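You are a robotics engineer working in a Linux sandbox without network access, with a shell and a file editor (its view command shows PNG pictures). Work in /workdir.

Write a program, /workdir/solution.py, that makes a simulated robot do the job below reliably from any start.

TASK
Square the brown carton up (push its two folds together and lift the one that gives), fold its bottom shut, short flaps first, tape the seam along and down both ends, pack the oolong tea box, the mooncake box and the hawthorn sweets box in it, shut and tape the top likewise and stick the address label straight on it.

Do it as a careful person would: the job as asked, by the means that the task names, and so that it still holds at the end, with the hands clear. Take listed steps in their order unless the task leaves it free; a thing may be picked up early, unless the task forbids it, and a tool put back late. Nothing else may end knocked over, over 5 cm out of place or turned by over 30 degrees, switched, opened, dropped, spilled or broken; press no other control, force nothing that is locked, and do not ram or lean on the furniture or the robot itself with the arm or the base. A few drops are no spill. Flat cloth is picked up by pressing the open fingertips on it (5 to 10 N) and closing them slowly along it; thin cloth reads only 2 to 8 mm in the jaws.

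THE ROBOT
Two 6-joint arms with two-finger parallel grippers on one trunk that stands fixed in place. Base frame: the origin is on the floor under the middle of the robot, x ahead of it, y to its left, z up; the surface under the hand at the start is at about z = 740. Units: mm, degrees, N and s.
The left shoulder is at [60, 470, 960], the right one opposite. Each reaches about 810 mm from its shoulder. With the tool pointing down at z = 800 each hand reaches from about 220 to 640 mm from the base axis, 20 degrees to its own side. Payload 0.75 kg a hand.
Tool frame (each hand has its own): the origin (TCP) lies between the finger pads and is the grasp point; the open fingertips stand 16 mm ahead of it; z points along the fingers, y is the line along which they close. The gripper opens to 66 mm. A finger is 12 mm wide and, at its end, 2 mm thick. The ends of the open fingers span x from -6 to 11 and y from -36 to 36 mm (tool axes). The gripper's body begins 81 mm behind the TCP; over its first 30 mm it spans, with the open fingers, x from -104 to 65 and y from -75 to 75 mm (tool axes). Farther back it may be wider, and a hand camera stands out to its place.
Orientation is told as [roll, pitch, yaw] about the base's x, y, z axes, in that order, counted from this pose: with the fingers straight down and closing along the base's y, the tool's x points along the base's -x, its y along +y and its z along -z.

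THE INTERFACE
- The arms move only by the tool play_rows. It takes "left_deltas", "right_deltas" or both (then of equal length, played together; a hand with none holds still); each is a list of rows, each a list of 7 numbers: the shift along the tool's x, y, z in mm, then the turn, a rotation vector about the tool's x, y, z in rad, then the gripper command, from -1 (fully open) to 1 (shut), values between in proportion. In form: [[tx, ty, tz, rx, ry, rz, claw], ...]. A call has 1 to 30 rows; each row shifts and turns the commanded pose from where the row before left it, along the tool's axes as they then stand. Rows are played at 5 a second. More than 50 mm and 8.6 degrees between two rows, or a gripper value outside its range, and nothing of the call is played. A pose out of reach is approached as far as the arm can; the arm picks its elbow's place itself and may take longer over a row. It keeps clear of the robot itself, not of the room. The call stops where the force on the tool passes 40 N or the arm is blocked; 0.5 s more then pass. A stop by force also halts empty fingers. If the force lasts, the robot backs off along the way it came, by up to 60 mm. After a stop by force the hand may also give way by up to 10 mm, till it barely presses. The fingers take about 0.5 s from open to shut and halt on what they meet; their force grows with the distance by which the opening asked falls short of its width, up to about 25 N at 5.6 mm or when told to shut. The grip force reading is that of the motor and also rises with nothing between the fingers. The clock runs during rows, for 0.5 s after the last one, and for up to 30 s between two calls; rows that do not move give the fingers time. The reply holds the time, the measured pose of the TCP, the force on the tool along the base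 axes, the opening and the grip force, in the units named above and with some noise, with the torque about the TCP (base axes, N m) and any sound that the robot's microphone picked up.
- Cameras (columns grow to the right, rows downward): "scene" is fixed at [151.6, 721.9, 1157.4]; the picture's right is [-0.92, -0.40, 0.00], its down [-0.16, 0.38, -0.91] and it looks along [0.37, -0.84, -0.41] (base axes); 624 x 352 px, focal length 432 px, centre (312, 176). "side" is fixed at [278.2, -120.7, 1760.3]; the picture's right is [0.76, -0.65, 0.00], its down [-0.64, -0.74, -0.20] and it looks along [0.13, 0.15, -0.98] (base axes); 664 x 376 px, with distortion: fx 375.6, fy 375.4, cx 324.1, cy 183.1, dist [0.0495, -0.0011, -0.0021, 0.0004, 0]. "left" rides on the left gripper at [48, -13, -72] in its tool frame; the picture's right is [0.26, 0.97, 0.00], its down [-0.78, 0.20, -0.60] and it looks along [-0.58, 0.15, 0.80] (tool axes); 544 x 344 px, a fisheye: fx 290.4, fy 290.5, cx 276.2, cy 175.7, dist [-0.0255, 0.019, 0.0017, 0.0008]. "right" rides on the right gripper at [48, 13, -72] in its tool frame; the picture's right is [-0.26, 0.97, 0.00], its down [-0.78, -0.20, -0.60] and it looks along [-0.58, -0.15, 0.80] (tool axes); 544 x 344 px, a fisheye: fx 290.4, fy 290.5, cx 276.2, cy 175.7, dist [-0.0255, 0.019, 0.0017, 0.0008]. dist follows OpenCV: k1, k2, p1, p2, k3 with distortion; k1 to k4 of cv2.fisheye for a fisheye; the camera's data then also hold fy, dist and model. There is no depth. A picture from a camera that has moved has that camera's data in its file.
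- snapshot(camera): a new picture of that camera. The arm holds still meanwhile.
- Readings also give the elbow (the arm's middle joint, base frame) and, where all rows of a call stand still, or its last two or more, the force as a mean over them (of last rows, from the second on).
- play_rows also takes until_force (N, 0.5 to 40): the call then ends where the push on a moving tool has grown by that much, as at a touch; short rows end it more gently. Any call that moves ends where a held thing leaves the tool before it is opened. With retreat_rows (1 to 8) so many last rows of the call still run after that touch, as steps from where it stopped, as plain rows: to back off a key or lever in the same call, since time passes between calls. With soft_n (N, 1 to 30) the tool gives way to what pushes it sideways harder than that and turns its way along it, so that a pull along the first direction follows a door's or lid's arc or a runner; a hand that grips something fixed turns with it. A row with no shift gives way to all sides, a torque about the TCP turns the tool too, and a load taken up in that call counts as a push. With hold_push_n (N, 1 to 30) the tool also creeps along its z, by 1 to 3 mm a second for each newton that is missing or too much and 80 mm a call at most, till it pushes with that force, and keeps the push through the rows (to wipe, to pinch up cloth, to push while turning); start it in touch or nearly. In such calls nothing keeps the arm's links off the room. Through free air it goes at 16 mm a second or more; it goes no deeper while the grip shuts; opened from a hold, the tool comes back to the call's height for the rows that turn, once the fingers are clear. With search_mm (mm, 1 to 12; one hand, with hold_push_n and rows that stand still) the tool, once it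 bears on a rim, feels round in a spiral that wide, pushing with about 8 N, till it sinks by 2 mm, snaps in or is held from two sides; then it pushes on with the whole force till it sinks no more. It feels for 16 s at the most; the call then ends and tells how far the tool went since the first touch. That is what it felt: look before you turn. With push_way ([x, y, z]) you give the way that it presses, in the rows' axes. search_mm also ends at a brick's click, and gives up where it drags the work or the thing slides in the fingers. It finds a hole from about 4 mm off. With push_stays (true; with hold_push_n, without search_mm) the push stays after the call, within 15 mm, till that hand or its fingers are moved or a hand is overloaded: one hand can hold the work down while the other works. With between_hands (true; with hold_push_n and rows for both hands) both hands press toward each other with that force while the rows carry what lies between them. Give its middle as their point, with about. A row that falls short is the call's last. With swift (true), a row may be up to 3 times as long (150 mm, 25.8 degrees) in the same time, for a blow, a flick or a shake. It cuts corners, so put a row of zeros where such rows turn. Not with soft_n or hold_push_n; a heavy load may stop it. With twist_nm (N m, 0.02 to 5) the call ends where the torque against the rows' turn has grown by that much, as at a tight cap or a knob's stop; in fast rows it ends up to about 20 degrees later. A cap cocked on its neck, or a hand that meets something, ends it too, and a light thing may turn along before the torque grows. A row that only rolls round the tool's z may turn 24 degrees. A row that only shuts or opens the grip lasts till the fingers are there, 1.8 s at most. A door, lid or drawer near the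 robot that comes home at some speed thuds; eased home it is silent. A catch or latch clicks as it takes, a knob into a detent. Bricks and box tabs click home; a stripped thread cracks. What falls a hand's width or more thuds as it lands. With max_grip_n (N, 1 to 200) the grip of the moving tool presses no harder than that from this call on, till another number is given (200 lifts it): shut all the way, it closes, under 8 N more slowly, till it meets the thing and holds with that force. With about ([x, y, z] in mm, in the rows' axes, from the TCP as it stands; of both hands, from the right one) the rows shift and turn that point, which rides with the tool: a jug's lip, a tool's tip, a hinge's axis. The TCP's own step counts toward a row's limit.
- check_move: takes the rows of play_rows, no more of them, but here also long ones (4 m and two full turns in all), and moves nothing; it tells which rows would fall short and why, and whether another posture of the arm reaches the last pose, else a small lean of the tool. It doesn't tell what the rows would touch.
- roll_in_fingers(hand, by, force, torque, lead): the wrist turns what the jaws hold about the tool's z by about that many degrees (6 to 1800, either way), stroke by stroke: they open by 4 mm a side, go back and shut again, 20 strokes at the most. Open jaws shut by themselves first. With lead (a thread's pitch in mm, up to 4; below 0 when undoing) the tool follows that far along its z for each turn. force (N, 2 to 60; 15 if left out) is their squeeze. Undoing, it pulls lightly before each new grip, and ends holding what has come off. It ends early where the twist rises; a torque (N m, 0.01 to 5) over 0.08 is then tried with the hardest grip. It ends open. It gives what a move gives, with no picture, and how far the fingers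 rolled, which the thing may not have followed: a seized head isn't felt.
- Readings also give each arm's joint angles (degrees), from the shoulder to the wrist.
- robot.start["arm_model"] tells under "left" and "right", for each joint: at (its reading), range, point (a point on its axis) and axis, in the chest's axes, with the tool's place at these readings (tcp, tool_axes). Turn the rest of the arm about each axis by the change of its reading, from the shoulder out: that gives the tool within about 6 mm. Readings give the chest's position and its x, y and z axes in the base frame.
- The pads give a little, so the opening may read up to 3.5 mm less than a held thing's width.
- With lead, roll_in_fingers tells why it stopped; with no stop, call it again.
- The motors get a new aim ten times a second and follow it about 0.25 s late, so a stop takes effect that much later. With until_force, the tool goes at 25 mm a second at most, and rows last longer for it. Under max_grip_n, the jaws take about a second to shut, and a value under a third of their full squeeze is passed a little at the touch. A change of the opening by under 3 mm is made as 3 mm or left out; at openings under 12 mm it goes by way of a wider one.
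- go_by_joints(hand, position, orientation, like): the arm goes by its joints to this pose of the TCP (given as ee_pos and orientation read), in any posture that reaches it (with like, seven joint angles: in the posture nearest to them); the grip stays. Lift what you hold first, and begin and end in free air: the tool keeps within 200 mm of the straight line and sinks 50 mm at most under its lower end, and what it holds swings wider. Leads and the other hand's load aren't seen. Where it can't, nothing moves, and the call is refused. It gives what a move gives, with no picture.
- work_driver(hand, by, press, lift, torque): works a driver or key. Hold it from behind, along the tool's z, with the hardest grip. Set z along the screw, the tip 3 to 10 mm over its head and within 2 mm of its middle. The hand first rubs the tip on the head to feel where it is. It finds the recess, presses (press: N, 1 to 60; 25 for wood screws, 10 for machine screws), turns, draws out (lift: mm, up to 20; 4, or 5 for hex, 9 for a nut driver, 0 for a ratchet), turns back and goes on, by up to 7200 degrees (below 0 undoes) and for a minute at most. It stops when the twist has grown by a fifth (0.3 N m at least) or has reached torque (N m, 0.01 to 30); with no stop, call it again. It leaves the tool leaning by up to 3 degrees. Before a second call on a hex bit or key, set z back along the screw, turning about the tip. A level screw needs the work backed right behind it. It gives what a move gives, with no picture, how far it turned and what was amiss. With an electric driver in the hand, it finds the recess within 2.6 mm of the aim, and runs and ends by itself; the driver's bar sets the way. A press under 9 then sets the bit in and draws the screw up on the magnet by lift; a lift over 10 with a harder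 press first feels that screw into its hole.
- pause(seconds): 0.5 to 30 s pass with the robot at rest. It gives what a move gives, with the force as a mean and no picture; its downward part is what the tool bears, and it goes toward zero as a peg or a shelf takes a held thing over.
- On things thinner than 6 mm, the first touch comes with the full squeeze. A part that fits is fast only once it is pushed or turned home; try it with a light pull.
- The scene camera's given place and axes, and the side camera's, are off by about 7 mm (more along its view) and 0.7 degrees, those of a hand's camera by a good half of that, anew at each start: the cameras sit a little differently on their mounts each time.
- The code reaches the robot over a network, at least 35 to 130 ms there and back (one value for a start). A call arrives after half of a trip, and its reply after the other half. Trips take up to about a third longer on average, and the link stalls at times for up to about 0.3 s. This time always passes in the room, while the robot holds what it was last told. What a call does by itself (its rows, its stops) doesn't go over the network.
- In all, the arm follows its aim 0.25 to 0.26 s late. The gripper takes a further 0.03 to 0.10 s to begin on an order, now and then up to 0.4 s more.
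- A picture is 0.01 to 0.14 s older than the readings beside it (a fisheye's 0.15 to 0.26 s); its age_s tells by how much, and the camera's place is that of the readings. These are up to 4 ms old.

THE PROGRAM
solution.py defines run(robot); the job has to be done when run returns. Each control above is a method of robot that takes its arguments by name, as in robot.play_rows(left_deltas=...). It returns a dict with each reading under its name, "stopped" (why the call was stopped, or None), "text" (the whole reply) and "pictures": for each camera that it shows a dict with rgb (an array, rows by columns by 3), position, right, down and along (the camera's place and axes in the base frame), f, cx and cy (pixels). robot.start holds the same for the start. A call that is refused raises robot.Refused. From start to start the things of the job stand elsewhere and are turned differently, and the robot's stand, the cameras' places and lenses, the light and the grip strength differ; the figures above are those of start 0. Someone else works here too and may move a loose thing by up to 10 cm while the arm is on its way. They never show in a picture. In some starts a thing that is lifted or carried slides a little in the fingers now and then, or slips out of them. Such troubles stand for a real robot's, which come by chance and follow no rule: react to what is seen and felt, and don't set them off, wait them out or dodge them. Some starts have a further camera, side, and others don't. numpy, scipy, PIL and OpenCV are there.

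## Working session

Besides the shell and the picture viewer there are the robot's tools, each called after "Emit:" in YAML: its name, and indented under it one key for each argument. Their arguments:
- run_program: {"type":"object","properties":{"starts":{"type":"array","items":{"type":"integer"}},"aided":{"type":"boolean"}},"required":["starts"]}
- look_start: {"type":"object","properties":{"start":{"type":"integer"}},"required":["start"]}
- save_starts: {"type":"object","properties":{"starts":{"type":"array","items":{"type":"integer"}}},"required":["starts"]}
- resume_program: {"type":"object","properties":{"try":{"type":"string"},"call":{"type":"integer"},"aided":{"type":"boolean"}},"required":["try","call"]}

Start 0 reads:
clock: 0.0
left_ee_pos: [331.3, 125.2, 1023.8]
left_orientation: [0.5, 0.4, -0.1]
left_wrist_force: [0.6, -0.2, -0.4]
left_wrist_torque: [0.02, 0.02, 0.0]
left_width: 66.1
left_gripper_force: 0.0
left_joint angles: [51.8, 16.3, 0.0, 75.2, 0.1, 89.2, 51.6]
left_elbow: [147.1, 359.1, 1231.0]
right_ee_pos: [441.3, -287.9, 977.1]
right_orientation: [-0.4, 0.4, 0.0]
right_wrist_force: [-0.7, -0.3, 0.1]
right_wrist_torque: [0.0, 0.0, 0.02]
right_width: 66.1
right_gripper_force: 0.2
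right_joint angles: [25.7, 14.0, 0.0, 87.5, -0.2, 79.1, 25.7]
right_elbow: [178.2, -414.0, 1236.8]
chest position: [0.1, -0.0, 960.1]
chest axes: [[1.0, 0.0004, 0.0], [-0.0004, 1.0, 0.0], [0.0, 0.0, 1.0]]
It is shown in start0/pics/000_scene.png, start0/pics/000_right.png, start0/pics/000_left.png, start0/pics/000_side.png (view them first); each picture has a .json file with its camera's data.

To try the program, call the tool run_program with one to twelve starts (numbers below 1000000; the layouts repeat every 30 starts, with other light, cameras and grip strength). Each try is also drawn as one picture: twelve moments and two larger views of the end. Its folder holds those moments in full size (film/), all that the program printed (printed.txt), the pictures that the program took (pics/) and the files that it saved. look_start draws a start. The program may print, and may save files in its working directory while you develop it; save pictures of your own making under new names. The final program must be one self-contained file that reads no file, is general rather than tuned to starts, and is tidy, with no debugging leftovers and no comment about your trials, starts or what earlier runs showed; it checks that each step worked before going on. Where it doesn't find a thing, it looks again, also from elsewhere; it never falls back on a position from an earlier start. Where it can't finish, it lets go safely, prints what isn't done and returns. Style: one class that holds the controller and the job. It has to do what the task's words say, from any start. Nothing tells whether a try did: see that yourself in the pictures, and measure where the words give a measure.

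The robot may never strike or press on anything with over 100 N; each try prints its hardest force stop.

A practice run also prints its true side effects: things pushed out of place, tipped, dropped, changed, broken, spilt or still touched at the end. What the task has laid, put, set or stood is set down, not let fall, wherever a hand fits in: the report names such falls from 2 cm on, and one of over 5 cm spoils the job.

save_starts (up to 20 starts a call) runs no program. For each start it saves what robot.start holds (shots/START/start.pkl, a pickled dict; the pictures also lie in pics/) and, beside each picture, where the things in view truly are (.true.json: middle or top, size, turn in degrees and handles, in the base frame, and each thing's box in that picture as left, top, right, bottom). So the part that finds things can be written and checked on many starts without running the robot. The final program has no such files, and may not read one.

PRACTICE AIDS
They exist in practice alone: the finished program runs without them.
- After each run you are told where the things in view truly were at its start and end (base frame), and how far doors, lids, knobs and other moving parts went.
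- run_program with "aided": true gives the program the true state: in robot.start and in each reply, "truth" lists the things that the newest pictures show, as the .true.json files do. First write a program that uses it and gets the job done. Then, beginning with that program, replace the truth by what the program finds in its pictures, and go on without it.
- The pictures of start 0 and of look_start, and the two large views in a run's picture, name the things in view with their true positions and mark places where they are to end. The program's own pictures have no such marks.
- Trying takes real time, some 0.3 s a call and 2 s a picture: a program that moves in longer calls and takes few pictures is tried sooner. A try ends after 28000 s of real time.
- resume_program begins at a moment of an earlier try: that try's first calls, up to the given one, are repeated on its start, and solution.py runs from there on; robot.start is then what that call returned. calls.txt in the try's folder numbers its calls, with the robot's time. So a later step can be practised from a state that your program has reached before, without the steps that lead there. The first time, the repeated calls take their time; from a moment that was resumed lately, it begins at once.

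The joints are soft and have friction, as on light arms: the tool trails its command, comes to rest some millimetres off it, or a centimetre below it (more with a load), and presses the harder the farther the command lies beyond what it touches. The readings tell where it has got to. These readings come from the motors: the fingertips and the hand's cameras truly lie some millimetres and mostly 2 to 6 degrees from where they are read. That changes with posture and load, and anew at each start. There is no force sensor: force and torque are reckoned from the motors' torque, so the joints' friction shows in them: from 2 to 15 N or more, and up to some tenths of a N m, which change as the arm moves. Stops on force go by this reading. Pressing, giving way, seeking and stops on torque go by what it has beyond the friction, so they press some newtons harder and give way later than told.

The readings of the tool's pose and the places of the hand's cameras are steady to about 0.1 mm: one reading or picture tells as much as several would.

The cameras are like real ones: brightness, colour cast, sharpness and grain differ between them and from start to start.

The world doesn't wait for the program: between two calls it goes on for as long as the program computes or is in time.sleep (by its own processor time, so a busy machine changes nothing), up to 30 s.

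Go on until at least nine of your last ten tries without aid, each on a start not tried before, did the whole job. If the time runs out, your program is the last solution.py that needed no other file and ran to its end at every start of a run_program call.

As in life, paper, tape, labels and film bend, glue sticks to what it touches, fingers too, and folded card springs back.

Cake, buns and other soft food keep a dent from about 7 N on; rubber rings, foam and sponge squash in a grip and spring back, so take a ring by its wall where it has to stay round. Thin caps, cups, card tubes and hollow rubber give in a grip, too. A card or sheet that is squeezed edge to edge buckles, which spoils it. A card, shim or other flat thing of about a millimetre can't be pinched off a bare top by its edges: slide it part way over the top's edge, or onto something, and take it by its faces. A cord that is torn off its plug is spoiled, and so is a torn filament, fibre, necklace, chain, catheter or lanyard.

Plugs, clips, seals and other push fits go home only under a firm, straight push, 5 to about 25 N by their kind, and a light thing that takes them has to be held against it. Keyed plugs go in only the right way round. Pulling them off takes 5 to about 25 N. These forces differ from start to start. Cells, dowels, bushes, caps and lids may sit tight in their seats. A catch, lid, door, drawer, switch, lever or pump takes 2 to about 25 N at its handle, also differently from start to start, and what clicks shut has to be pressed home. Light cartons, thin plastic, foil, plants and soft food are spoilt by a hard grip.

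```bash
cd /workdir; ls -laR . | head -50; cat start0/pics/*.json; nproc; free -g; python3 -V; pip list 2>/dev/null
```

```text
.:
total 16
drwxr-xr-x  4 agent agent 4096 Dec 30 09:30 .
drwxr-xr-x 22 root  root  4096 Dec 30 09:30 ..
drwxr-xr-x  2 agent agent 4096 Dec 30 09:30 pics
drwxr-xr-x  3 agent agent 4096 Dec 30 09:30 start0

./pics:
total 8
drwxr-xr-x 2 agent agent 4096 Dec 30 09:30 .
drwxr-xr-x 4 agent agent 4096 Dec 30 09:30 ..

./start0:
total 12
drwxr-xr-x 3 agent agent 4096 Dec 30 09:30 .
drwxr-xr-x 4 agent agent 4096 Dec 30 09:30 ..
drwxr-xr-x 2 agent agent 4096 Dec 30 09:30 pics

./start0/pics:
total 1312
drwxr-xr-x 2 agent agent   4096 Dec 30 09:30 .
drwxr-xr-x 3 agent agent   4096 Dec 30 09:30 ..
-rw-r--r-- 1 agent agent    270 Jan  1  1970 000_left.json
-rw-r--r-- 1 agent agent 298192 Jan  1  1970 000_left.png
-rw-r--r-- 1 agent agent    272 Jan  1  1970 000_right.json
-rw-r--r-- 1 agent agent 285271 Jan  1  1970 000_right.png
-rw-r--r-- 1 agent agent    197 Jan  1  1970 000_scene.json
-rw-r--r-- 1 agent agent 375491 Jan  1  1970 000_scene.png
-rw-r--r-- 1 agent agent    273 Jan  1  1970 000_side.json
-rw-r--r-- 1 agent agent 353760 Jan  1  1970 000_side.png
{"position": [284.4, 111.9, 1096.6], "right": [-0.2535, 0.9673, 0.0104], "down": [0.7813, 0.1984, 0.5919], "along": [0.5704, 0.1582, -0.806], "f": 290.4, "cx": 276.2, "cy": 175.7, "fy": 290.5, "dist": [-0.0255, 0.019, 0.0017, 0.0008], "model": "fisheye", "age_s": 0.233}{"position": [393.6, -274.6, 1049.3], "right": [0.256, 0.9666, -0.0093], "down": [0.7803, -0.201, 0.5923], "along": [0.5706, -0.1588, -0.8057], "f": 290.4, "cx": 276.2, "cy": 175.7, "fy": 290.5, "dist": [-0.0255, 0.019, 0.0017, 0.0008], "model": "fisheye", "age_s": 0.203}{"position": [151.6, 721.9, 1157.4], "right": [-0.9163, -0.4005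, 0.0], "down": [-0.1645, 0.3764, -0.9117], "along": [0.3651, -0.8354, -0.4108], "f": 432.3, "cx": 312.0, "cy": 176.0, "age_s": 0.125}{"position": [278.2, -120.7, 1760.3], "right": [0.7568, -0.6537, 0.0], "down": [-0.64, -0.7409, -0.2037], "along": [0.1331, 0.1541, -0.979], "f": 375.6, "cx": 324.1, "cy": 183.1, "fy": 375.4, "dist": [0.0495, -0.0011, -0.0021, 0.0004, 0], "model": "radial", "age_s": 0.071}2
               total        used        free      shared  buff/cache   available
Mem:               3           0           3           0           0           3
Swap:              0           0           0
Python 3.13.15
```

View /workdir/start0/pics/000_scene.png

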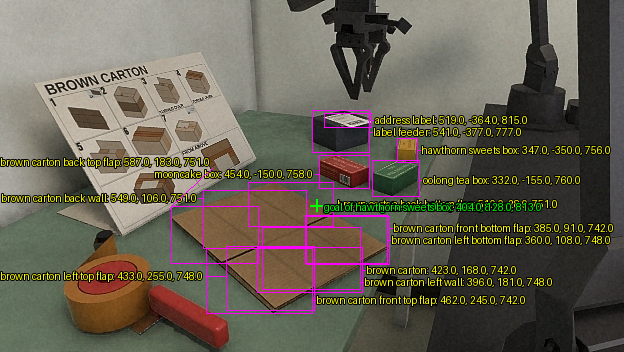

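View /workdir/start0/pics/000_side.png

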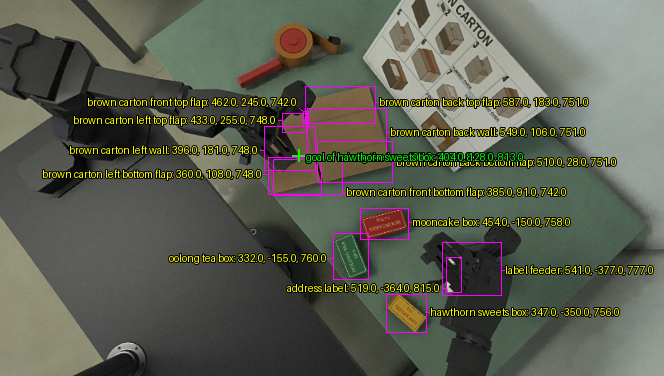

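View /workdir/start0/pics/000_left.png

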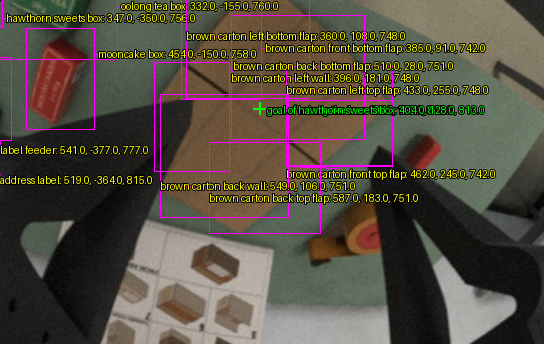

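View /workdir/start0/pics/000_right.png

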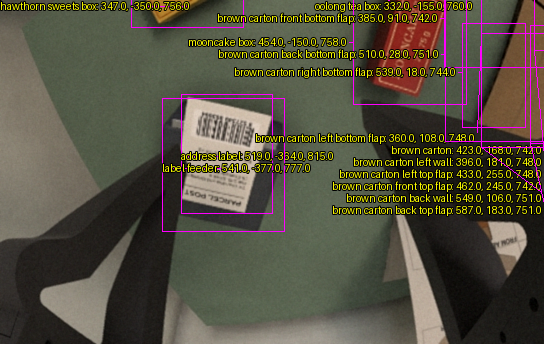

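Emit:
save_starts:
  starts: [0,1,2,3,4,5,6,7,8,9,10,11,12,13,14,15,16,17,18,19]

```text
shots/0: start.pkl, pics/000_scene.true.json, pics/000_right.true.json, pics/000_left.true.json, pics/000_side.true.json
shots/1: start.pkl, pics/000_scene.true.json, pics/000_right.true.json, pics/000_left.true.json, pics/000_side.true.json
shots/2: start.pkl, pics/000_scene.true.json, pics/000_right.true.json, pics/000_left.true.json, pics/000_side.true.json
shots/3: start.pkl, pics/000_scene.true.json, pics/000_right.true.json, pics/000_left.true.json, pics/000_side.true.json
shots/4: start.pkl, pics/000_scene.true.json, pics/000_right.true.json, pics/000_left.true.json, pics/000_side.true.json
shots/5: start.pkl, pics/000_scene.true.json, pics/000_right.true.json, pics/000_left.true.json, pics/000_side.true.json
shots/6: start.pkl, pics/000_scene.true.json, pics/000_right.true.json, pics/000_left.true.json, pics/000_side.true.json
shots/7: start.pkl, pics/000_scene.true.json, pics/000_right.true.json, pics/000_left.true.json, pics/000_side.true.json
shots/8: start.pkl, pics/000_scene.true.json, pics/000_right.true.json, pics/000_left.true.json, pics/000_side.true.json
shots/9: start.pkl, pics/000_scene.true.json, pics/000_right.true.json, pics/000_left.true.json, pics/000_side.true.json
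shots/10: start.pkl, pics/000_scene.true.json, pics/000_right.true.json, pics/000_left.true.json, pics/000_side.true.json
shots/11: start.pkl, pics/000_scene.true.json, pics/000_right.true.json, pics/000_left.true.json, pics/000_side.true.json
shots/12: start.pkl, pics/000_scene.true.json, pics/000_right.true.json, pics/000_left.true.json, pics/000_side.true.json
shots/13: start.pkl, pics/000_scene.true.json, pics/000_right.true.json, pics/000_left.true.json, pics/000_side.true.json
shots/14: start.pkl, pics/000_scene.true.json, pics/000_right.true.json, pics/000_left.true.json, pics/000_side.true.json
shots/15: start.pkl, pics/000_scene.true.json, pics/000_right.true.json, pics/000_left.true.json, pics/000_side.true.json
shots/16: start.pkl, pics/000_scene.true.json, pics/000_right.true.json, pics/000_left.true.json, pics/000_side.true.json
shots/17: start.pkl, pics/000_scene.true.json, pics/000_right.true.json, pics/000_left.true.json, pics/000_side.true.json
shots/18: start.pkl, pics/000_scene.true.json, pics/000_right.true.json, pics/000_left.true.json, pics/000_side.true.json
shots/19: start.pkl, pics/000_scene.true.json, pics/000_right.true.json, pics/000_left.true.json, pics/000_side.true.json
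```

```bash
cd /workdir; ls; python3 -c "
import numpy, scipy, cv2, PIL
print(numpy.__version__, scipy.__version__, cv2.__version__, PIL.__version__)
try:
    import matplotlib; print(matplotlib.__version__)
except Exception as e: print(e)
"
```

```text
pics
shots
start0
2.3.5 1.16.1 4.12.0 12.3.0
No module named 'matplotlib'
```

Emit:
save_starts:
  starts: [20,21,22,23,24,25,26,27,28,29]

```text
shots/20: start.pkl, pics/000_scene.true.json, pics/000_right.true.json, pics/000_left.true.json, pics/000_side.true.json
shots/21: start.pkl, pics/000_scene.true.json, pics/000_right.true.json, pics/000_left.true.json, pics/000_side.true.json
shots/22: start.pkl, pics/000_scene.true.json, pics/000_right.true.json, pics/000_left.true.json, pics/000_side.true.json
shots/23: start.pkl, pics/000_scene.true.json, pics/000_right.true.json, pics/000_left.true.json, pics/000_side.true.json
shots/24: start.pkl, pics/000_scene.true.json, pics/000_right.true.json, pics/000_left.true.json, pics/000_side.true.json
shots/25: start.pkl, pics/000_scene.true.json, pics/000_right.true.json, pics/000_left.true.json, pics/000_side.true.json
shots/26: start.pkl, pics/000_scene.true.json, pics/000_right.true.json, pics/000_left.true.json, pics/000_side.true.json
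shots/27: start.pkl, pics/000_scene.true.json, pics/000_right.true.json, pics/000_left.true.json, pics/000_side.true.json
shots/28: start.pkl, pics/000_scene.true.json, pics/000_right.true.json, pics/000_left.true.json, pics/000_side.true.json
shots/29: start.pkl, pics/000_scene.true.json, pics/000_right.true.json, pics/000_left.true.json, pics/000_side.true.json
```

```bash
cd /workdir; ls shots/0 shots/0/pics; cat shots/0/pics/000_scene.true.json; python3 -c "
import pickle
d=pickle.load(open('shots/0/start.pkl','rb'))
for k,v in d.items():
    if k=='pictures':
        for c,p in v.items(): print(c,{a:(b.shape if a=='rgb' else b) for a,b in p.items()})
    else: print(k,':',v)
"
```

```text
shots/0:
pics
start.pkl

shots/0/pics:
000_left.json
000_left.png
000_left.true.json
000_right.json
000_right.png
000_right.true.json
000_scene.json
000_scene.png
000_scene.true.json
000_side.json
000_side.png
000_side.true.json
{"time_s": 0.0, "things": [{"name": "brown carton", "centre": [423.0, 168.0, 742.0], "size": [200.0, 101.0, 4.0], "yaw": -26.0, "tilt": 0, "foot_top_z": [740.0, 743.0], "box": [257, 247, 362, 292]}, {"name": "oolong tea box", "centre": [332.0, -155.0, 760.0], "size": [105.0, 54.0, 40.0], "yaw": 71.0, "tilt": 0, "foot_top_z": [740.0, 780.0], "box": [372, 160, 419, 196]}, {"name": "brown carton inside", "top": [404.0, 128.0, 813.0], "size": [188.0, 128.0], "yaw": -26.0}, {"name": "mooncake box", "centre": [454.0, -150.0, 758.0], "size": [110.0, 56.0, 36.0], "yaw": 154.0, "tilt": 0, "foot_top_z": [740.0, 776.0], "box": [319, 155, 369, 188]}, {"name": "hawthorn sweets box", "centre": [347.0, -350.0, 756.0], "size": [85.0, 45.0, 32.0], "yaw": 99.0, "tilt": 0, "foot_top_z": [740.0, 772.0], "box": [397, 138, 417, 162]}, {"name": "address label", "centre": [519.0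, -364.0, 815.0], "size": [76.0, 114.0, 0.0], "yaw": -120.0, "tilt": 0, "foot_top_z": [814.0, 816.0], "box": [324, 113, 371, 127]}, {"name": "label feeder", "centre": [541.0, -377.0, 777.0], "size": [120.0, 118.0, 75.0], "yaw": -120.0, "tilt": 0, "foot_top_z": [740.0, 815.0], "box": [312, 110, 369, 152]}, {"name": "brown carton left bottom flap", "centre": [360.0, 108.0, 748.0], "handles": [[368.0, 73.0, 749.0]], "moves": "turns", "axis": [0.89, -0.45, 0.03], "pivot": [376.0, 140.0, 748.0], "now": 0.0, "shut_open": [90.0, 0.0], "box": [305, 215, 387, 263]}, {"name": "brown carton left wall", "centre": [396.0, 181.0, 748.0], "moves": "turns", "axis": [-0.45, -0.89, 0.0], "pivot": [459.0, 150.0, 749.0], "now": 2.0, "shut_open": [90.0, 0.0], "box": [262, 227, 360, 289]}, {"name": "brown carton front bottom flap", "centre": [385.0, 91.0, 742.0], "handles": [[344.0, 81.0, 742.0]], "moves": "turns", "axis": [-0.89, 0.45, 0.0], "pivot": [401.0, 123.0, 742.0], "now": 0.0, "shut_open": [90.0, 0.0], "box": [306, 216, 389, 264]}, {"name": "brown carton left top flap", "centre": [433.0, 255.0, 748.0], "handles": [[445.0, 280.0, 748.0]], "moves": "turns", "axis": [-0.89, 0.45, -0.03], "pivot": [417.0, 223.0, 748.0], "now": 0.0, "shut_open": [90.0, 0.0], "box": [226, 246, 314, 310]}, {"name": "brown carton front top flap", "centre": [462.0, 245.0, 742.0], "handles": [[474.0, 270.0, 742.0]], "moves": "turns", "axis": [0.89, -0.45, 0.0], "pivot": [446.0, 213.0, 742.0], "now": 0.0, "shut_open": [90.0, 0.0], "box": [206, 248, 312, 313]}, {"name": "brown carton back bottom flap", "centre": [510.0, 28.0, 751.0], "handles": [[527.0, -11.0, 751.0]], "moves": "turns", "axis": [0.89, -0.45, 0.0], "pivot": [526.0, 60.0, 751.0], "now": 0.0, "shut_open": [90.0, 0.0], "box": [248, 182, 333, 226]},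 {"name": "brown carton back wall", "centre": [549.0, 106.0, 751.0], "moves": "turns", "axis": [-0.45, -0.89, 0.0], "pivot": [638.0, 61.0, 749.0], "now": 178.0, "shut_open": [90.0, 0.0], "box": [203, 190, 306, 248]}, {"name": "brown carton right bottom flap", "centre": [539.0, 18.0, 744.0], "handles": [[507.0, 4.0, 743.0]], "moves": "turns", "axis": [-0.89, 0.45, -0.03], "pivot": [555.0, 50.0, 744.0], "now": -0.0, "shut_open": [90.0, 0.0]}, {"name": "brown carton back top flap", "centre": [587.0, 183.0, 751.0], "handles": [[599.0, 207.0, 751.0]], "moves": "turns", "axis": [-0.89, 0.45, 0.0], "pivot": [571.0, 151.0, 751.0], "now": 0.0, "shut_open": [90.0, 0.0], "box": [171, 206, 258, 263]}]}stopped : None
text : clock: 0.0
left_ee_pos: [331.3, 125.2, 1023.8]
left_orientation: [0.5, 0.4, -0.1]
left_wrist_force: [0.6, -0.2, -0.4]
left_wrist_torque: [0.02, 0.02, 0.0]
left_width: 66.1
left_gripper_force: 0.0
left_joint angles: [51.8, 16.3, 0.0, 75.2, 0.1, 89.2, 51.6]
left_elbow: [147.1, 359.1, 1231.0]
right_ee_pos: [441.3, -287.9, 977.1]
right_orientation: [-0.4, 0.4, 0.0]
right_wrist_force: [-0.7, -0.3, 0.1]
right_wrist_torque: [0.0, 0.0, 0.02]
right_width: 66.1
right_gripper_force: 0.2
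right_joint angles: [25.7, 14.0, 0.0, 87.5, -0.2, 79.1, 25.7]
right_elbow: [178.2, -414.0, 1236.8]
chest position: [0.1, -0.0, 960.1]
chest axes: [[1.0, 0.0004, 0.0], [-0.0004, 1.0, 0.0], [0.0, 0.0, 1.0]]
clock : 0.0
left_ee_pos : [331.3, 125.2, 1023.8]
left_orientation : [0.5, 0.4, -0.1]
left_wrist_force : [0.6, -0.2, -0.4]
left_wrist_torque : [0.02, 0.02, 0.0]
left_width : 66.1
left_gripper_force : 0.0
left_joint angles : [51.8, 16.3, 0.0, 75.2, 0.1, 89.2, 51.6]
left_elbow : [147.1, 359.1, 1231.0]
right_ee_pos : [441.3, -287.9, 977.1]
right_orientation : [-0.4, 0.4, 0.0]
right_wrist_force : [-0.7, -0.3, 0.1]
right_wrist_torque : [0.0, 0.0, 0.02]
right_width : 66.1
right_gripper_force : 0.2
right_joint angles : [25.7, 14.0, 0.0, 87.5, -0.2, 79.1, 25.7]
right_elbow : [178.2, -414.0, 1236.8]
chest position : [0.1, -0.0, 960.1]
chest axes : [[1.0, 0.0004, 0.0], [-0.0004, 1.0, 0.0], [0.0, 0.0, 1.0]]
scene {'position': array([ 151.6,  721.9, 1157.4]), 'right': array([-0.9163, -0.4005,  0.    ]), 'down': array([-0.1645,  0.3764, -0.9117]), 'along': array([ 0.3651, -0.8354, -0.4108]), 'f': 432.3, 'cx': 312.0, 'cy': 176.0, 'age_s': 0.125, 'rgb': (352, 624, 3)}
right {'position': array([ 393.6, -274.6, 1049.3]), 'right': array([ 0.256 ,  0.9666, -0.0093]), 'down': array([ 0.7803, -0.201 ,  0.5923]), 'along': array([ 0.5706, -0.1588, -0.8057]), 'f': 290.4, 'cx': 276.2, 'cy': 175.7, 'fy': 290.5, 'dist': array([-0.0255,  0.019 ,  0.0017,  0.0008]), 'model': 'fisheye', 'age_s': 0.203, 'rgb': (344, 544, 3)}
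left {'position': array([ 284.4,  111.9, 1096.6]), 'right': array([-0.2535,  0.9673,  0.0104]), 'down': array([0.7813, 0.1984, 0.5919]), 'along': array([ 0.5704,  0.1582, -0.806 ]), 'f': 290.4, 'cx': 276.2, 'cy': 175.7, 'fy': 290.5, 'dist': array([-0.0255,  0.019 ,  0.0017,  0.0008]), 'model': 'fisheye', 'age_s': 0.233, 'rgb': (344, 544, 3)}
side {'position': array([ 278.2, -120.7, 1760.3]), 'right': array([ 0.7568, -0.6537,  0.    ]), 'down': array([-0.64  , -0.7409, -0.2037]), 'along': array([ 0.1331,  0.1541, -0.979 ]), 'f': 375.6, 'cx': 324.1, 'cy': 183.1, 'fy': 375.4, 'dist': array([ 0.0495, -0.0011, -0.0021,  0.0004,  0.    ]), 'model': 'radial', 'age_s': 0.071, 'rgb': (376, 664, 3)}
arm_model : {'left': {'at': [51.79, 16.29, 0.0, 75.19, 0.06, 89.21, 51.59], 'range': [[-175.0, 175.0], [-104.0, 70.0], [0.0, 0.0], [2.0, 178.0], [-175.0, 175.0], [-105.0, 126.0], [-175.0, 175.0]], 'point': [[60.0, 470.0, -48.0], [60.0, 470.0, 0.0], [60.0, 470.0, 0.0], [147.4, 359.0, 271.2], [271.1, 201.9, 266.1], [332.9, 123.3, 263.5], [332.1, 124.3, 158.7]], 'axis': [[0.0, 0.0, -1.0], [0.7857, 0.6186, 0.0], [0.0, 0.0, 0.0], [0.7857, 0.6186, 0.0], [-0.6184, 0.7854, 0.0259], [0.7857, 0.6186, -0.0011], [0.0084, -0.0089, 0.9999]], 'slides': [False, False, False, False, False, False, False], 'tcp': [331.4, 125.1, 63.7], 'tool_axes': [[-1.0, 0.0026, 0.0076], [0.0026, 1.0, 0.0088], [-0.0076, 0.0089, -0.9999]]}, 'right': {'at': [25.66, 13.99, 0.0, 87.52, -0.19, 79.08, 25.65], 'range': [[-175.0, 175.0], [-104.0, 70.0], [0.0, 0.0], [2.0, 178.0], [-175.0, 175.0], [-105.0, 126.0], [-175.0, 175.0]], 'point': [[60.0, -470.0, -48.1], [60.0, -470.0, 0.0], [60.0, -470.0, 0.0], [177.4, -413.6, 276.7], [354.1, -328.7, 236.8], [442.4, -286.3, 216.9], [441.6, -287.1, 112.1]], 'axis': [[0.0, 0.0, 1.0], [-0.433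, 0.9014, 0.0], [0.0, 0.0, 0.0], [-0.433, 0.9014, 0.0], [0.8833, 0.4243, -0.1995], [-0.4336, 0.9011, -0.0033], [-0.0078, -0.0074, -0.9999]], 'slides': [False, False, False, False, False, False, False], 'tcp': [440.9, -287.8, 17.1], 'tool_axes': [[-1.0, 0.0001, 0.007], [0.0, 1.0, -0.0074], [-0.007, -0.0074, -0.9999]]}}
```

```bash
cd /workdir; mkdir -p v; python3 -c "
import pickle, cv2, numpy as np
d=pickle.load(open('shots/0/start.pkl','rb'))
for c,p in d['pictures'].items():
    cv2.imwrite(f'v/s0_{c}.png', cv2.resize(p['rgb'][...,::-1],None,fx=2.5,fy=2.5,interpolation=cv2.INTER_CUBIC))
"
python3 - <<'E'
import json,pickle
for s in range(30):
    T={}
    d=pickle.load(open(f'/workdir/shots/{s}/start.pkl','rb'))
    for c in d['pictures']:
        for t in json.load(open(f'/workdir/shots/{s}/pics/000_{c}.true.json'))['things']: T[t['name']]=t
    print('==',s,list(d['pictures']), d['left_ee_pos'], d['right_ee_pos'], d['chest position'], d['pictures']['scene']['position'])
    for n,t in T.items():
        if 'size' in t: print('   ',n,t.get('centre',t.get('top')),t['size'],t['yaw'])
E
```

```text
== 0 ['scene', 'right', 'left', 'side'] [331.3, 125.2, 1023.8] [441.3, -287.9, 977.1] [0.1, -0.0, 960.1] [ 151.6  721.9 1157.4]
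    brown carton [423.0, 168.0, 742.0] [200.0, 101.0, 4.0] -26.0
    oolong tea box [332.0, -155.0, 760.0] [105.0, 54.0, 40.0] 71.0
    brown carton inside [404.0, 128.0, 813.0] [188.0, 128.0] -26.0
    mooncake box [454.0, -150.0, 758.0] [110.0, 56.0, 36.0] 154.0
    hawthorn sweets box [347.0, -350.0, 756.0] [85.0, 45.0, 32.0] 99.0
    address label [519.0, -364.0, 815.0] [76.0, 114.0, 0.0] -120.0
    label feeder [541.0, -377.0, 777.0] [120.0, 118.0, 75.0] -120.0
== 1 ['scene', 'right', 'left', 'side'] [367.1, 199.8, 995.5] [392.1, -142.6, 974.8] [0.0, 0.0, 959.9] [ 184.   746.5 1252.2]
    brown carton [458.0, 223.0, 742.0] [200.0, 101.0, 4.0] -2.0
    oolong tea box [386.0, -261.0, 760.0] [105.0, 54.0, 40.0] 65.0
    brown carton inside [456.0, 179.0, 813.0] [188.0, 128.0] -2.0
    mooncake box [628.0, -356.0, 758.0] [110.0, 56.0, 36.0] 155.0
    hawthorn sweets box [402.0, -63.0, 756.0] [85.0, 45.0, 32.0] -173.0
    address label [615.0, -217.0, 815.0] [76.0, 114.0, 0.0] -74.0
    label feeder [640.0, -209.0, 777.0] [120.0, 118.0, 75.0] -74.0
== 2 ['scene', 'right', 'left', 'side'] [326.4, 137.3, 992.1] [379.5, -176.1, 1007.7] [-0.2, 0.1, 960.2] [ 121.4  716.1 1276.1]
    brown carton [408.0, 167.0, 742.0] [200.0, 101.0, 4.0] -87.0
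    oolong tea box [307.0, -172.0, 760.0] [105.0, 54.0, 40.0] 124.0
    brown carton inside [363.0, 165.0, 813.0] [188.0, 128.0] -87.0
    mooncake box [438.0, -179.0, 758.0] [110.0, 56.0, 36.0] -65.0
    hawthorn sweets box [479.0, -358.0, 756.0] [85.0, 45.0, 32.0] -35.0
    address label [597.0, -187.0, 815.0] [76.0, 114.0, 0.0] -121.0
== 3 ['scene', 'right', 'left', 'side'] [373.2, 188.9, 983.7] [267.2, -113.1, 1071.7] [-0.0, -0.2, 960.1] [ 438.8  772.6 1246.5]
    brown carton [497.0, 159.0, 742.0] [200.0, 101.0, 4.0] -81.0
    oolong tea box [364.0, -234.0, 760.0] [105.0, 54.0, 40.0] -35.0
    brown carton inside [453.0, 152.0, 813.0] [188.0, 128.0] -81.0
    mooncake box [522.0, -164.0, 758.0] [110.0, 56.0, 36.0] -95.0
    hawthorn sweets box [487.0, -322.0, 756.0] [85.0, 45.0, 32.0] -51.0
    address label [670.0, -201.0, 815.0] [76.0, 114.0, 0.0] -73.0
    red tape gun [585.0, 451.0, 769.0] [307.0, 125.0, 58.0] -3.0
== 4 ['scene', 'right', 'left', 'side'] [395.0, 137.7, 973.2] [453.6, -331.6, 1002.4] [0.0, -0.1, 960.1] [ 269.6  714.6 1236. ]
    brown carton [424.0, 128.0, 742.0] [200.0, 101.0, 4.0] -111.0
    oolong tea box [517.0, -423.0, 760.0] [105.0, 54.0, 40.0] -174.0
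    brown carton inside [382.0, 144.0, 813.0] [188.0, 128.0] -111.0
    mooncake box [345.0, -193.0, 758.0] [110.0, 56.0, 36.0] 24.0
    hawthorn sweets box [247.0, -393.0, 756.0] [85.0, 45.0, 32.0] 169.0
    address label [523.0, -270.0, 815.0] [76.0, 114.0, 0.0] -83.0
    label feeder [549.0, -267.0, 777.0] [120.0, 118.0, 75.0] -83.0
== 5 ['scene', 'right', 'left', 'side'] [330.8, 126.5, 1016.2] [376.7, -180.6, 972.8] [0.1, 0.0, 960.1] [ 202.6  760.3 1264. ]
    brown carton [365.0, 127.0, 742.0] [200.0, 101.0, 4.0] -73.0
    oolong tea box [412.0, -178.0, 760.0] [105.0, 54.0, 40.0] -109.0
    brown carton inside [322.0, 114.0, 813.0] [188.0, 128.0] -73.0
    mooncake box [616.0, -77.0, 758.0] [110.0, 56.0, 36.0] 160.0
    hawthorn sweets box [329.0, -351.0, 756.0] [85.0, 45.0, 32.0] 171.0
    address label [525.0, -285.0, 815.0] [76.0, 114.0, 0.0] -101.0
    label feeder [550.0, -290.0, 777.0] [120.0, 118.0, 75.0] -101.0
    red tape gun [490.0, 383.0, 769.0] [307.0, 125.0, 58.0] -4.0
== 6 ['scene', 'right', 'left', 'side'] [341.3, 96.4, 1025.9] [262.5, -123.1, 1079.3] [0.0, -0.1, 960.0] [ 156.8  722.  1220.9]
    brown carton [392.0, 182.0, 742.0] [200.0, 101.0, 4.0] -18.0
    oolong tea box [314.0, -410.0, 760.0] [105.0, 54.0, 40.0] -59.0
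    brown carton inside [379.0, 140.0, 813.0] [188.0, 128.0] -18.0
    mooncake box [369.0, -169.0, 758.0] [110.0, 56.0, 36.0] -71.0
    hawthorn sweets box [444.0, -395.0, 756.0] [85.0, 45.0, 32.0] 177.0
    address label [575.0, -143.0, 815.0] [76.0, 114.0, 0.0] -100.0
    label feeder [600.0, -147.0, 777.0] [120.0, 118.0, 75.0] -100.0
== 7 ['scene', 'right', 'left', 'side'] [341.0, 94.9, 974.4] [378.1, -325.4, 1020.7] [-0.0, 0.1, 960.0] [ 243.5  741.4 1259.7]
    brown carton [420.0, 109.0, 742.0] [200.0, 101.0, 4.0] -88.0
    oolong tea box [336.0, -268.0, 760.0] [105.0, 54.0, 40.0] 60.0
    brown carton inside [375.0, 107.0, 813.0] [188.0, 128.0] -88.0
    mooncake box [459.0, -354.0, 758.0] [110.0, 56.0, 36.0] 76.0
    hawthorn sweets box [320.0, -436.0, 756.0] [85.0, 45.0, 32.0] -87.0
    address label [651.0, -282.0, 815.0] [76.0, 114.0, 0.0] -79.0
== 8 ['scene', 'right', 'left', 'side'] [334.5, 116.7, 1010.0] [317.0, -158.2, 1065.6] [-0.0, -0.1, 960.1] [-304.8  322.6 1223.6]
    oolong tea box [365.0, -222.0, 760.0] [105.0, 54.0, 40.0] 90.0
    brown carton inside [353.0, 159.0, 813.0] [188.0, 128.0] -92.0
    mooncake box [467.0, -236.0, 758.0] [110.0, 56.0, 36.0] -120.0
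    hawthorn sweets box [328.0, -450.0, 756.0] [85.0, 45.0, 32.0] 85.0
    address label [592.0, -298.0, 815.0] [76.0, 114.0, 0.0] -103.0
    red tape gun [448.0, 400.0, 769.0] [307.0, 125.0, 58.0] 9.0
    leaflet [707.0, 50.0, 873.0] [420.0, 193.0, 265.0] -77.0
== 9 ['scene', 'right', 'left', 'side'] [334.4, 116.6, 1044.6] [378.7, -178.1, 979.2] [0.0, 0.0, 960.0] [ 259.4  803.5 1147.9]
    brown carton [386.0, 150.0, 742.0] [200.0, 101.0, 4.0] 13.0
    oolong tea box [410.0, -220.0, 760.0] [105.0, 54.0, 40.0] -86.0
    brown carton inside [396.0, 106.0, 813.0] [188.0, 128.0] 13.0
    mooncake box [486.0, -8.0, 758.0] [110.0, 56.0, 36.0] -151.0
    hawthorn sweets box [308.0, -360.0, 756.0] [85.0, 45.0, 32.0] 159.0
    address label [545.0, -274.0, 815.0] [76.0, 114.0, 0.0] -53.0
    label feeder [566.0, -259.0, 777.0] [120.0, 118.0, 75.0] -53.0
== 10 ['scene', 'right', 'left', 'side'] [376.6, 182.4, 982.7] [274.0, -94.6, 1070.4] [0.1, 0.1, 960.0] [ 294.2  763.2 1263.5]
    brown carton [401.0, 149.0, 742.0] [200.0, 101.0, 4.0] -104.0
    oolong tea box [335.0, -212.0, 760.0] [105.0, 54.0, 40.0] -171.0
    brown carton inside [357.0, 159.0, 813.0] [188.0, 128.0] -104.0
    mooncake box [610.0, 57.0, 758.0] [110.0, 56.0, 36.0] 89.0
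    hawthorn sweets box [430.0, -298.0, 756.0] [85.0, 45.0, 32.0] -4.0
    address label [603.0, -198.0, 815.0] [76.0, 114.0, 0.0] -124.0
    red tape gun [467.0, 468.0, 769.0] [307.0, 125.0, 58.0] 27.0
    leaflet [768.0, 103.0, 873.0] [420.0, 193.0, 265.0] -95.0
== 11 ['scene', 'right', 'left', 'side'] [442.4, 249.3, 980.7] [327.5, -134.0, 1002.7] [-0.1, -0.1, 960.1] [ 160.8 1146.2 1139.6]
    brown carton [507.0, 212.0, 742.0] [200.0, 101.0, 4.0] -103.0
    oolong tea box [558.0, -117.0, 760.0] [105.0, 54.0, 40.0] -166.0
    brown carton inside [464.0, 221.0, 813.0] [188.0, 128.0] -103.0
    mooncake box [545.0, -281.0, 758.0] [110.0, 56.0, 36.0] 122.0
    hawthorn sweets box [368.0, -303.0, 756.0] [85.0, 45.0, 32.0] 88.0
    address label [650.0, -230.0, 815.0] [76.0, 114.0, 0.0] -90.0
    red tape gun [544.0, 434.0, 769.0] [307.0, 125.0, 58.0] 10.0
== 12 ['scene', 'right', 'left', 'side'] [350.9, 43.4, 984.9] [332.4, -254.4, 1065.1] [0.2, -0.0, 959.9] [ 330.   744.9 1152. ]
    brown carton [429.0, 83.0, 742.0] [200.0, 101.0, 4.0] -132.0
    oolong tea box [506.0, -463.0, 760.0] [105.0, 54.0, 40.0] 163.0
    brown carton inside [396.0, 113.0, 813.0] [188.0, 128.0] -132.0
    mooncake box [411.0, -255.0, 758.0] [110.0, 56.0, 36.0] -68.0
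    hawthorn sweets box [294.0, -324.0, 756.0] [85.0, 45.0, 32.0] -78.0
    address label [517.0, -317.0, 815.0] [76.0, 114.0, 0.0] -88.0
== 13 ['scene', 'right', 'left', 'side'] [392.1, 144.6, 973.4] [308.3, -174.6, 1072.7] [0.0, 0.0, 959.9] [ 206.   797.5 1163.5]
    brown carton [415.0, 170.0, 742.0] [200.0, 101.0, 4.0] -90.0
    oolong tea box [303.0, -147.0, 760.0] [105.0, 54.0, 40.0] -143.0
    brown carton inside [370.0, 170.0, 813.0] [188.0, 128.0] -90.0
    mooncake box [432.0, -288.0, 758.0] [110.0, 56.0, 36.0] 20.0
    hawthorn sweets box [292.0, -296.0, 756.0] [85.0, 45.0, 32.0] 145.0
    address label [550.0, -230.0, 815.0] [76.0, 114.0, 0.0] -90.0
    red tape gun [444.0, 434.0, 769.0] [307.0, 125.0, 58.0] 10.0
== 14 ['scene', 'right', 'left', 'side'] [353.3, 20.5, 973.2] [382.7, -373.1, 1024.8] [0.1, -0.0, 960.0] [ 219.4  702.2 1048.8]
    brown carton [415.0, 79.0, 742.0] [200.0, 101.0, 4.0] -123.0
    oolong tea box [287.0, -456.0, 760.0] [105.0, 54.0, 40.0] -83.0
    brown carton inside [377.0, 104.0, 813.0] [188.0, 128.0] -123.0
    mooncake box [415.0, -224.0, 758.0] [110.0, 56.0, 36.0] -141.0
    hawthorn sweets box [414.0, -455.0, 756.0] [85.0, 45.0, 32.0] 34.0
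    address label [576.0, -344.0, 815.0] [76.0, 114.0, 0.0] -120.0
== 15 ['scene', 'right', 'left', 'side'] [339.7, 101.2, 986.7] [369.0, -196.5, 980.5] [-0.1, -0.0, 959.9] [ 236.  1091.9 1097.3]
    oolong tea box [338.0, -228.0, 760.0] [105.0, 54.0, 40.0] -90.0
    brown carton inside [524.0, 95.0, 813.0] [188.0, 128.0] 162.0
    mooncake box [447.0, -181.0, 758.0] [110.0, 56.0, 36.0] -34.0
    hawthorn sweets box [413.0, -371.0, 756.0] [85.0, 45.0, 32.0] -69.0
    address label [585.0, -129.0, 815.0] [76.0, 114.0, 0.0] -121.0
    label feeder [607.0, -142.0, 777.0] [120.0, 118.0, 75.0] -121.0
== 16 ['scene', 'right', 'left', 'side'] [372.5, 189.9, 983.7] [331.7, -124.0, 981.6] [-0.0, 0.2, 960.0] [ 176.1  739.3 1181.4]
    brown carton [489.0, 154.0, 742.0] [200.0, 101.0, 4.0] -89.0
    oolong tea box [384.0, -142.0, 760.0] [105.0, 54.0, 40.0] -139.0
    brown carton inside [445.0, 154.0, 813.0] [188.0, 128.0] -89.0
    mooncake box [327.0, 2.0, 758.0] [110.0, 56.0, 36.0] -73.0
    hawthorn sweets box [308.0, -294.0, 756.0] [85.0, 45.0, 32.0] -141.0
    address label [420.0, -327.0, 815.0] [76.0, 114.0, 0.0] -87.0
    red tape gun [437.0, 385.0, 769.0] [307.0, 125.0, 58.0] 15.0
    label feeder [446.0, -326.0, 777.0] [120.0, 118.0, 75.0] -87.0
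== 17 ['scene', 'right', 'left', 'side'] [321.1, 150.2, 1063.6] [267.7, -111.3, 1072.6] [-0.0, -0.0, 960.0] [ 115.2  724.5 1231.8]
    brown carton [377.0, 174.0, 742.0] [200.0, 101.0, 4.0] -102.0
    oolong tea box [529.0, -394.0, 760.0] [105.0, 54.0, 40.0] 57.0
    brown carton inside [333.0, 183.0, 813.0] [188.0, 128.0] -102.0
    mooncake box [490.0, -171.0, 758.0] [110.0, 56.0, 36.0] 86.0
    hawthorn sweets box [365.0, -168.0, 756.0] [85.0, 45.0, 32.0] 128.0
    address label [575.0, -221.0, 815.0] [76.0, 114.0, 0.0] -90.0
    leaflet [684.0, 97.0, 873.0] [420.0, 193.0, 265.0] -97.0
== 18 ['scene', 'right', 'left', 'side'] [278.3, 82.6, 1079.2] [306.9, -176.2, 1063.7] [-0.0, -0.0, 959.9] [ 227.2  717.  1127.9]
    oolong tea box [414.0, -301.0, 760.0] [105.0, 54.0, 40.0] -96.0
    brown carton inside [482.0, 154.0, 813.0] [188.0, 128.0] -176.0
    mooncake box [498.0, -257.0, 758.0] [110.0, 56.0, 36.0] -84.0
    hawthorn sweets box [627.0, -378.0, 756.0] [85.0, 45.0, 32.0] 139.0
    address label [602.0, -154.0, 815.0] [76.0, 114.0, 0.0] -90.0
    label feeder [628.0, -154.0, 777.0] [120.0, 118.0, 75.0] -90.0
== 19 ['scene', 'right', 'left', 'side'] [318.4, 155.8, 1029.3] [311.6, -168.5, 1048.7] [-0.1, 0.1, 960.0] [  59.6  829.2 1121.8]
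    brown carton [363.0, 140.0, 742.0] [200.0, 101.0, 4.0] -3.0
    oolong tea box [326.0, -96.0, 760.0] [105.0, 54.0, 40.0] 169.0
    brown carton inside [361.0, 95.0, 813.0] [188.0, 128.0] -3.0
    mooncake box [450.0, -136.0, 758.0] [110.0, 56.0, 36.0] -87.0
    hawthorn sweets box [429.0, -261.0, 756.0] [85.0, 45.0, 32.0] -167.0
    address label [629.0, -196.0, 815.0] [76.0, 114.0, 0.0] -111.0
    red tape gun [465.0, 389.0, 769.0] [307.0, 125.0, 58.0] 13.0
== 20 ['scene', 'right', 'left', 'side'] [277.4, 85.5, 1064.7] [437.8, -230.9, 974.1] [0.3, -0.2, 959.8] [ 110.   737.3 1250.4]
    brown carton [369.0, 79.0, 742.0] [200.0, 101.0, 4.0] -98.0
    oolong tea box [357.0, -410.0, 760.0] [105.0, 54.0, 40.0] 52.0
    brown carton inside [324.0, 85.0, 813.0] [188.0, 128.0] -98.0
    mooncake box [314.0, -248.0, 758.0] [110.0, 56.0, 36.0] 73.0
    hawthorn sweets box [597.0, -126.0, 756.0] [85.0, 45.0, 32.0] 150.0
    address label [516.0, -250.0, 815.0] [76.0, 114.0, 0.0] -96.0
    label feeder [541.0, -253.0, 777.0] [120.0, 118.0, 75.0] -96.0
== 21 ['scene', 'right', 'left', 'side'] [286.0, 47.1, 1047.2] [413.4, -327.9, 987.9] [0.0, 0.1, 960.1] [ 154.4  730.3 1179. ]
    brown carton [398.0, 71.0, 742.0] [200.0, 101.0, 4.0] 3.0
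    oolong tea box [369.0, -201.0, 760.0] [105.0, 54.0, 40.0] 7.0
    brown carton inside [401.0, 26.0, 813.0] [188.0, 128.0] 3.0
    mooncake box [586.0, -146.0, 758.0] [110.0, 56.0, 36.0] 174.0
    hawthorn sweets box [354.0, -314.0, 756.0] [85.0, 45.0, 32.0] -118.0
    address label [495.0, -365.0, 815.0] [76.0, 114.0, 0.0] -100.0
    label feeder [521.0, -369.0, 777.0] [120.0, 118.0, 75.0] -100.0
== 22 ['scene', 'right', 'left', 'side'] [341.5, 93.7, 989.4] [396.8, -272.2, 1050.9] [-0.1, -0.0, 959.8] [ 234.6  744.2 1246.1]
    brown carton [451.0, 111.0, 742.0] [200.0, 101.0, 4.0] -78.0
    oolong tea box [377.0, -229.0, 760.0] [105.0, 54.0, 40.0] -12.0
    brown carton inside [407.0, 102.0, 813.0] [188.0, 128.0] -78.0
    mooncake box [465.0, -383.0, 758.0] [110.0, 56.0, 36.0] -125.0
    hawthorn sweets box [314.0, -371.0, 756.0] [85.0, 45.0, 32.0] -27.0
    address label [616.0, -223.0, 815.0] [76.0, 114.0, 0.0] -67.0
== 23 ['scene', 'right', 'left', 'side'] [277.8, 84.3, 1057.4] [377.5, -180.3, 1010.0] [-0.1, -0.0, 960.1] [ 220.6  725.8 1234. ]
    brown carton [400.0, 146.0, 742.0] [200.0, 101.0, 4.0] -59.0
    oolong tea box [325.0, -342.0, 760.0] [105.0, 54.0, 40.0] 35.0
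    brown carton inside [361.0, 123.0, 813.0] [188.0, 128.0] -59.0
    mooncake box [379.0, -170.0, 758.0] [110.0, 56.0, 36.0] -103.0
    hawthorn sweets box [575.0, -333.0, 756.0] [85.0, 45.0, 32.0] -173.0
    address label [545.0, -210.0, 815.0] [76.0, 114.0, 0.0] -80.0
    label feeder [570.0, -205.0, 777.0] [120.0, 118.0, 75.0] -80.0
== 24 ['scene', 'right', 'left', 'side'] [314.5, 163.0, 1054.1] [375.7, -184.0, 1014.3] [-0.0, 0.0, 960.0] [ 149.7  709.7 1218.7]
    brown carton [472.0, 214.0, 742.0] [200.0, 101.0, 4.0] -84.0
    oolong tea box [341.0, -125.0, 760.0] [105.0, 54.0, 40.0] 2.0
    brown carton inside [427.0, 210.0, 813.0] [188.0, 128.0] -84.0
    mooncake box [483.0, -253.0, 758.0] [110.0, 56.0, 36.0] 107.0
    hawthorn sweets box [347.0, -344.0, 756.0] [85.0, 45.0, 32.0] -133.0
    address label [611.0, -256.0, 815.0] [76.0, 114.0, 0.0] -70.0
    label feeder [636.0, -247.0, 777.0] [120.0, 118.0, 75.0] -70.0
== 25 ['scene', 'right', 'left', 'side'] [281.0, 71.3, 1054.0] [375.2, -185.3, 998.3] [0.1, 0.1, 960.2] [-219.9  379.6 1184.4]
    brown carton [411.0, 148.0, 742.0] [200.0, 101.0, 4.0] -80.0
    oolong tea box [296.0, -173.0, 760.0] [105.0, 54.0, 40.0] -18.0
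    brown carton inside [367.0, 140.0, 813.0] [188.0, 128.0] -80.0
    mooncake box [519.0, -315.0, 758.0] [110.0, 56.0, 36.0] 9.0
    hawthorn sweets box [381.0, -387.0, 756.0] [85.0, 45.0, 32.0] 14.0
    address label [466.0, -172.0, 815.0] [76.0, 114.0, 0.0] -61.0
    label feeder [488.0, -159.0, 777.0] [120.0, 118.0, 75.0] -61.0
== 26 ['scene', 'right', 'left', 'side'] [329.2, 130.9, 1032.0] [274.1, -95.0, 1065.1] [0.1, -0.1, 960.0] [ 502.2   41.6 2184. ]
    brown carton [374.0, 173.0, 742.0] [200.0, 101.0, 4.0] -99.0
    oolong tea box [318.0, -155.0, 760.0] [105.0, 54.0, 40.0] -88.0
    brown carton inside [330.0, 180.0, 813.0] [188.0, 128.0] -99.0
    mooncake box [420.0, -189.0, 758.0] [110.0, 56.0, 36.0] -61.0
    hawthorn sweets box [417.0, -349.0, 756.0] [85.0, 45.0, 32.0] 5.0
    address label [585.0, -144.0, 815.0] [76.0, 114.0, 0.0] -116.0
    label feeder [608.0, -155.0, 777.0] [120.0, 118.0, 75.0] -116.0
== 27 ['scene', 'right', 'left', 'side'] [319.4, 152.5, 1031.7] [331.9, -123.1, 1034.9] [-0.1, -0.0, 959.9] [ 282.4  806.2 1109. ]
    brown carton [465.0, 170.0, 742.0] [200.0, 101.0, 4.0] -90.0
    oolong tea box [350.0, -166.0, 760.0] [105.0, 54.0, 40.0] 69.0
    brown carton inside [420.0, 170.0, 813.0] [188.0, 128.0] -90.0
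    mooncake box [450.0, -229.0, 758.0] [110.0, 56.0, 36.0] 91.0
    hawthorn sweets box [471.0, -385.0, 756.0] [85.0, 45.0, 32.0] -44.0
    address label [600.0, -230.0, 815.0] [76.0, 114.0, 0.0] -90.0
    label feeder [626.0, -230.0, 777.0] [120.0, 118.0, 75.0] -90.0
    red tape gun [494.0, 434.0, 769.0] [307.0, 125.0, 58.0] 10.0
== 28 ['scene', 'right', 'left', 'side'] [339.3, 101.9, 984.3] [404.2, -251.9, 1015.5] [-0.0, 0.1, 960.1] [ 202.6 1151.5 1223.8]
    brown carton [402.0, 125.0, 742.0] [200.0, 101.0, 4.0] -20.0
    oolong tea box [303.0, -188.0, 760.0] [105.0, 54.0, 40.0] -66.0
    brown carton inside [387.0, 83.0, 813.0] [188.0, 128.0] -20.0
    mooncake box [441.0, -179.0, 758.0] [110.0, 56.0, 36.0] 174.0
    hawthorn sweets box [370.0, -373.0, 756.0] [85.0, 45.0, 32.0] -138.0
    address label [643.0, -198.0, 815.0] [76.0, 114.0, 0.0] -85.0
== 29 ['scene', 'right', 'left', 'side'] [332.1, 122.7, 992.5] [312.2, -167.4, 1066.8] [-0.0, 0.0, 960.2] [ 431.5  780.9 1152.1]
    brown carton [409.0, 165.0, 742.0] [200.0, 101.0, 4.0] 11.0
    oolong tea box [307.0, -133.0, 760.0] [105.0, 54.0, 40.0] 126.0
    brown carton inside [418.0, 122.0, 813.0] [188.0, 128.0] 11.0
    mooncake box [429.0, -243.0, 758.0] [110.0, 56.0, 36.0] -111.0
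    hawthorn sweets box [432.0, -365.0, 756.0] [85.0, 45.0, 32.0] -34.0
    address label [567.0, -252.0, 815.0] [76.0, 114.0, 0.0] -121.0
    red tape gun [424.0, 420.0, 769.0] [307.0, 125.0, 58.0] 14.0
```

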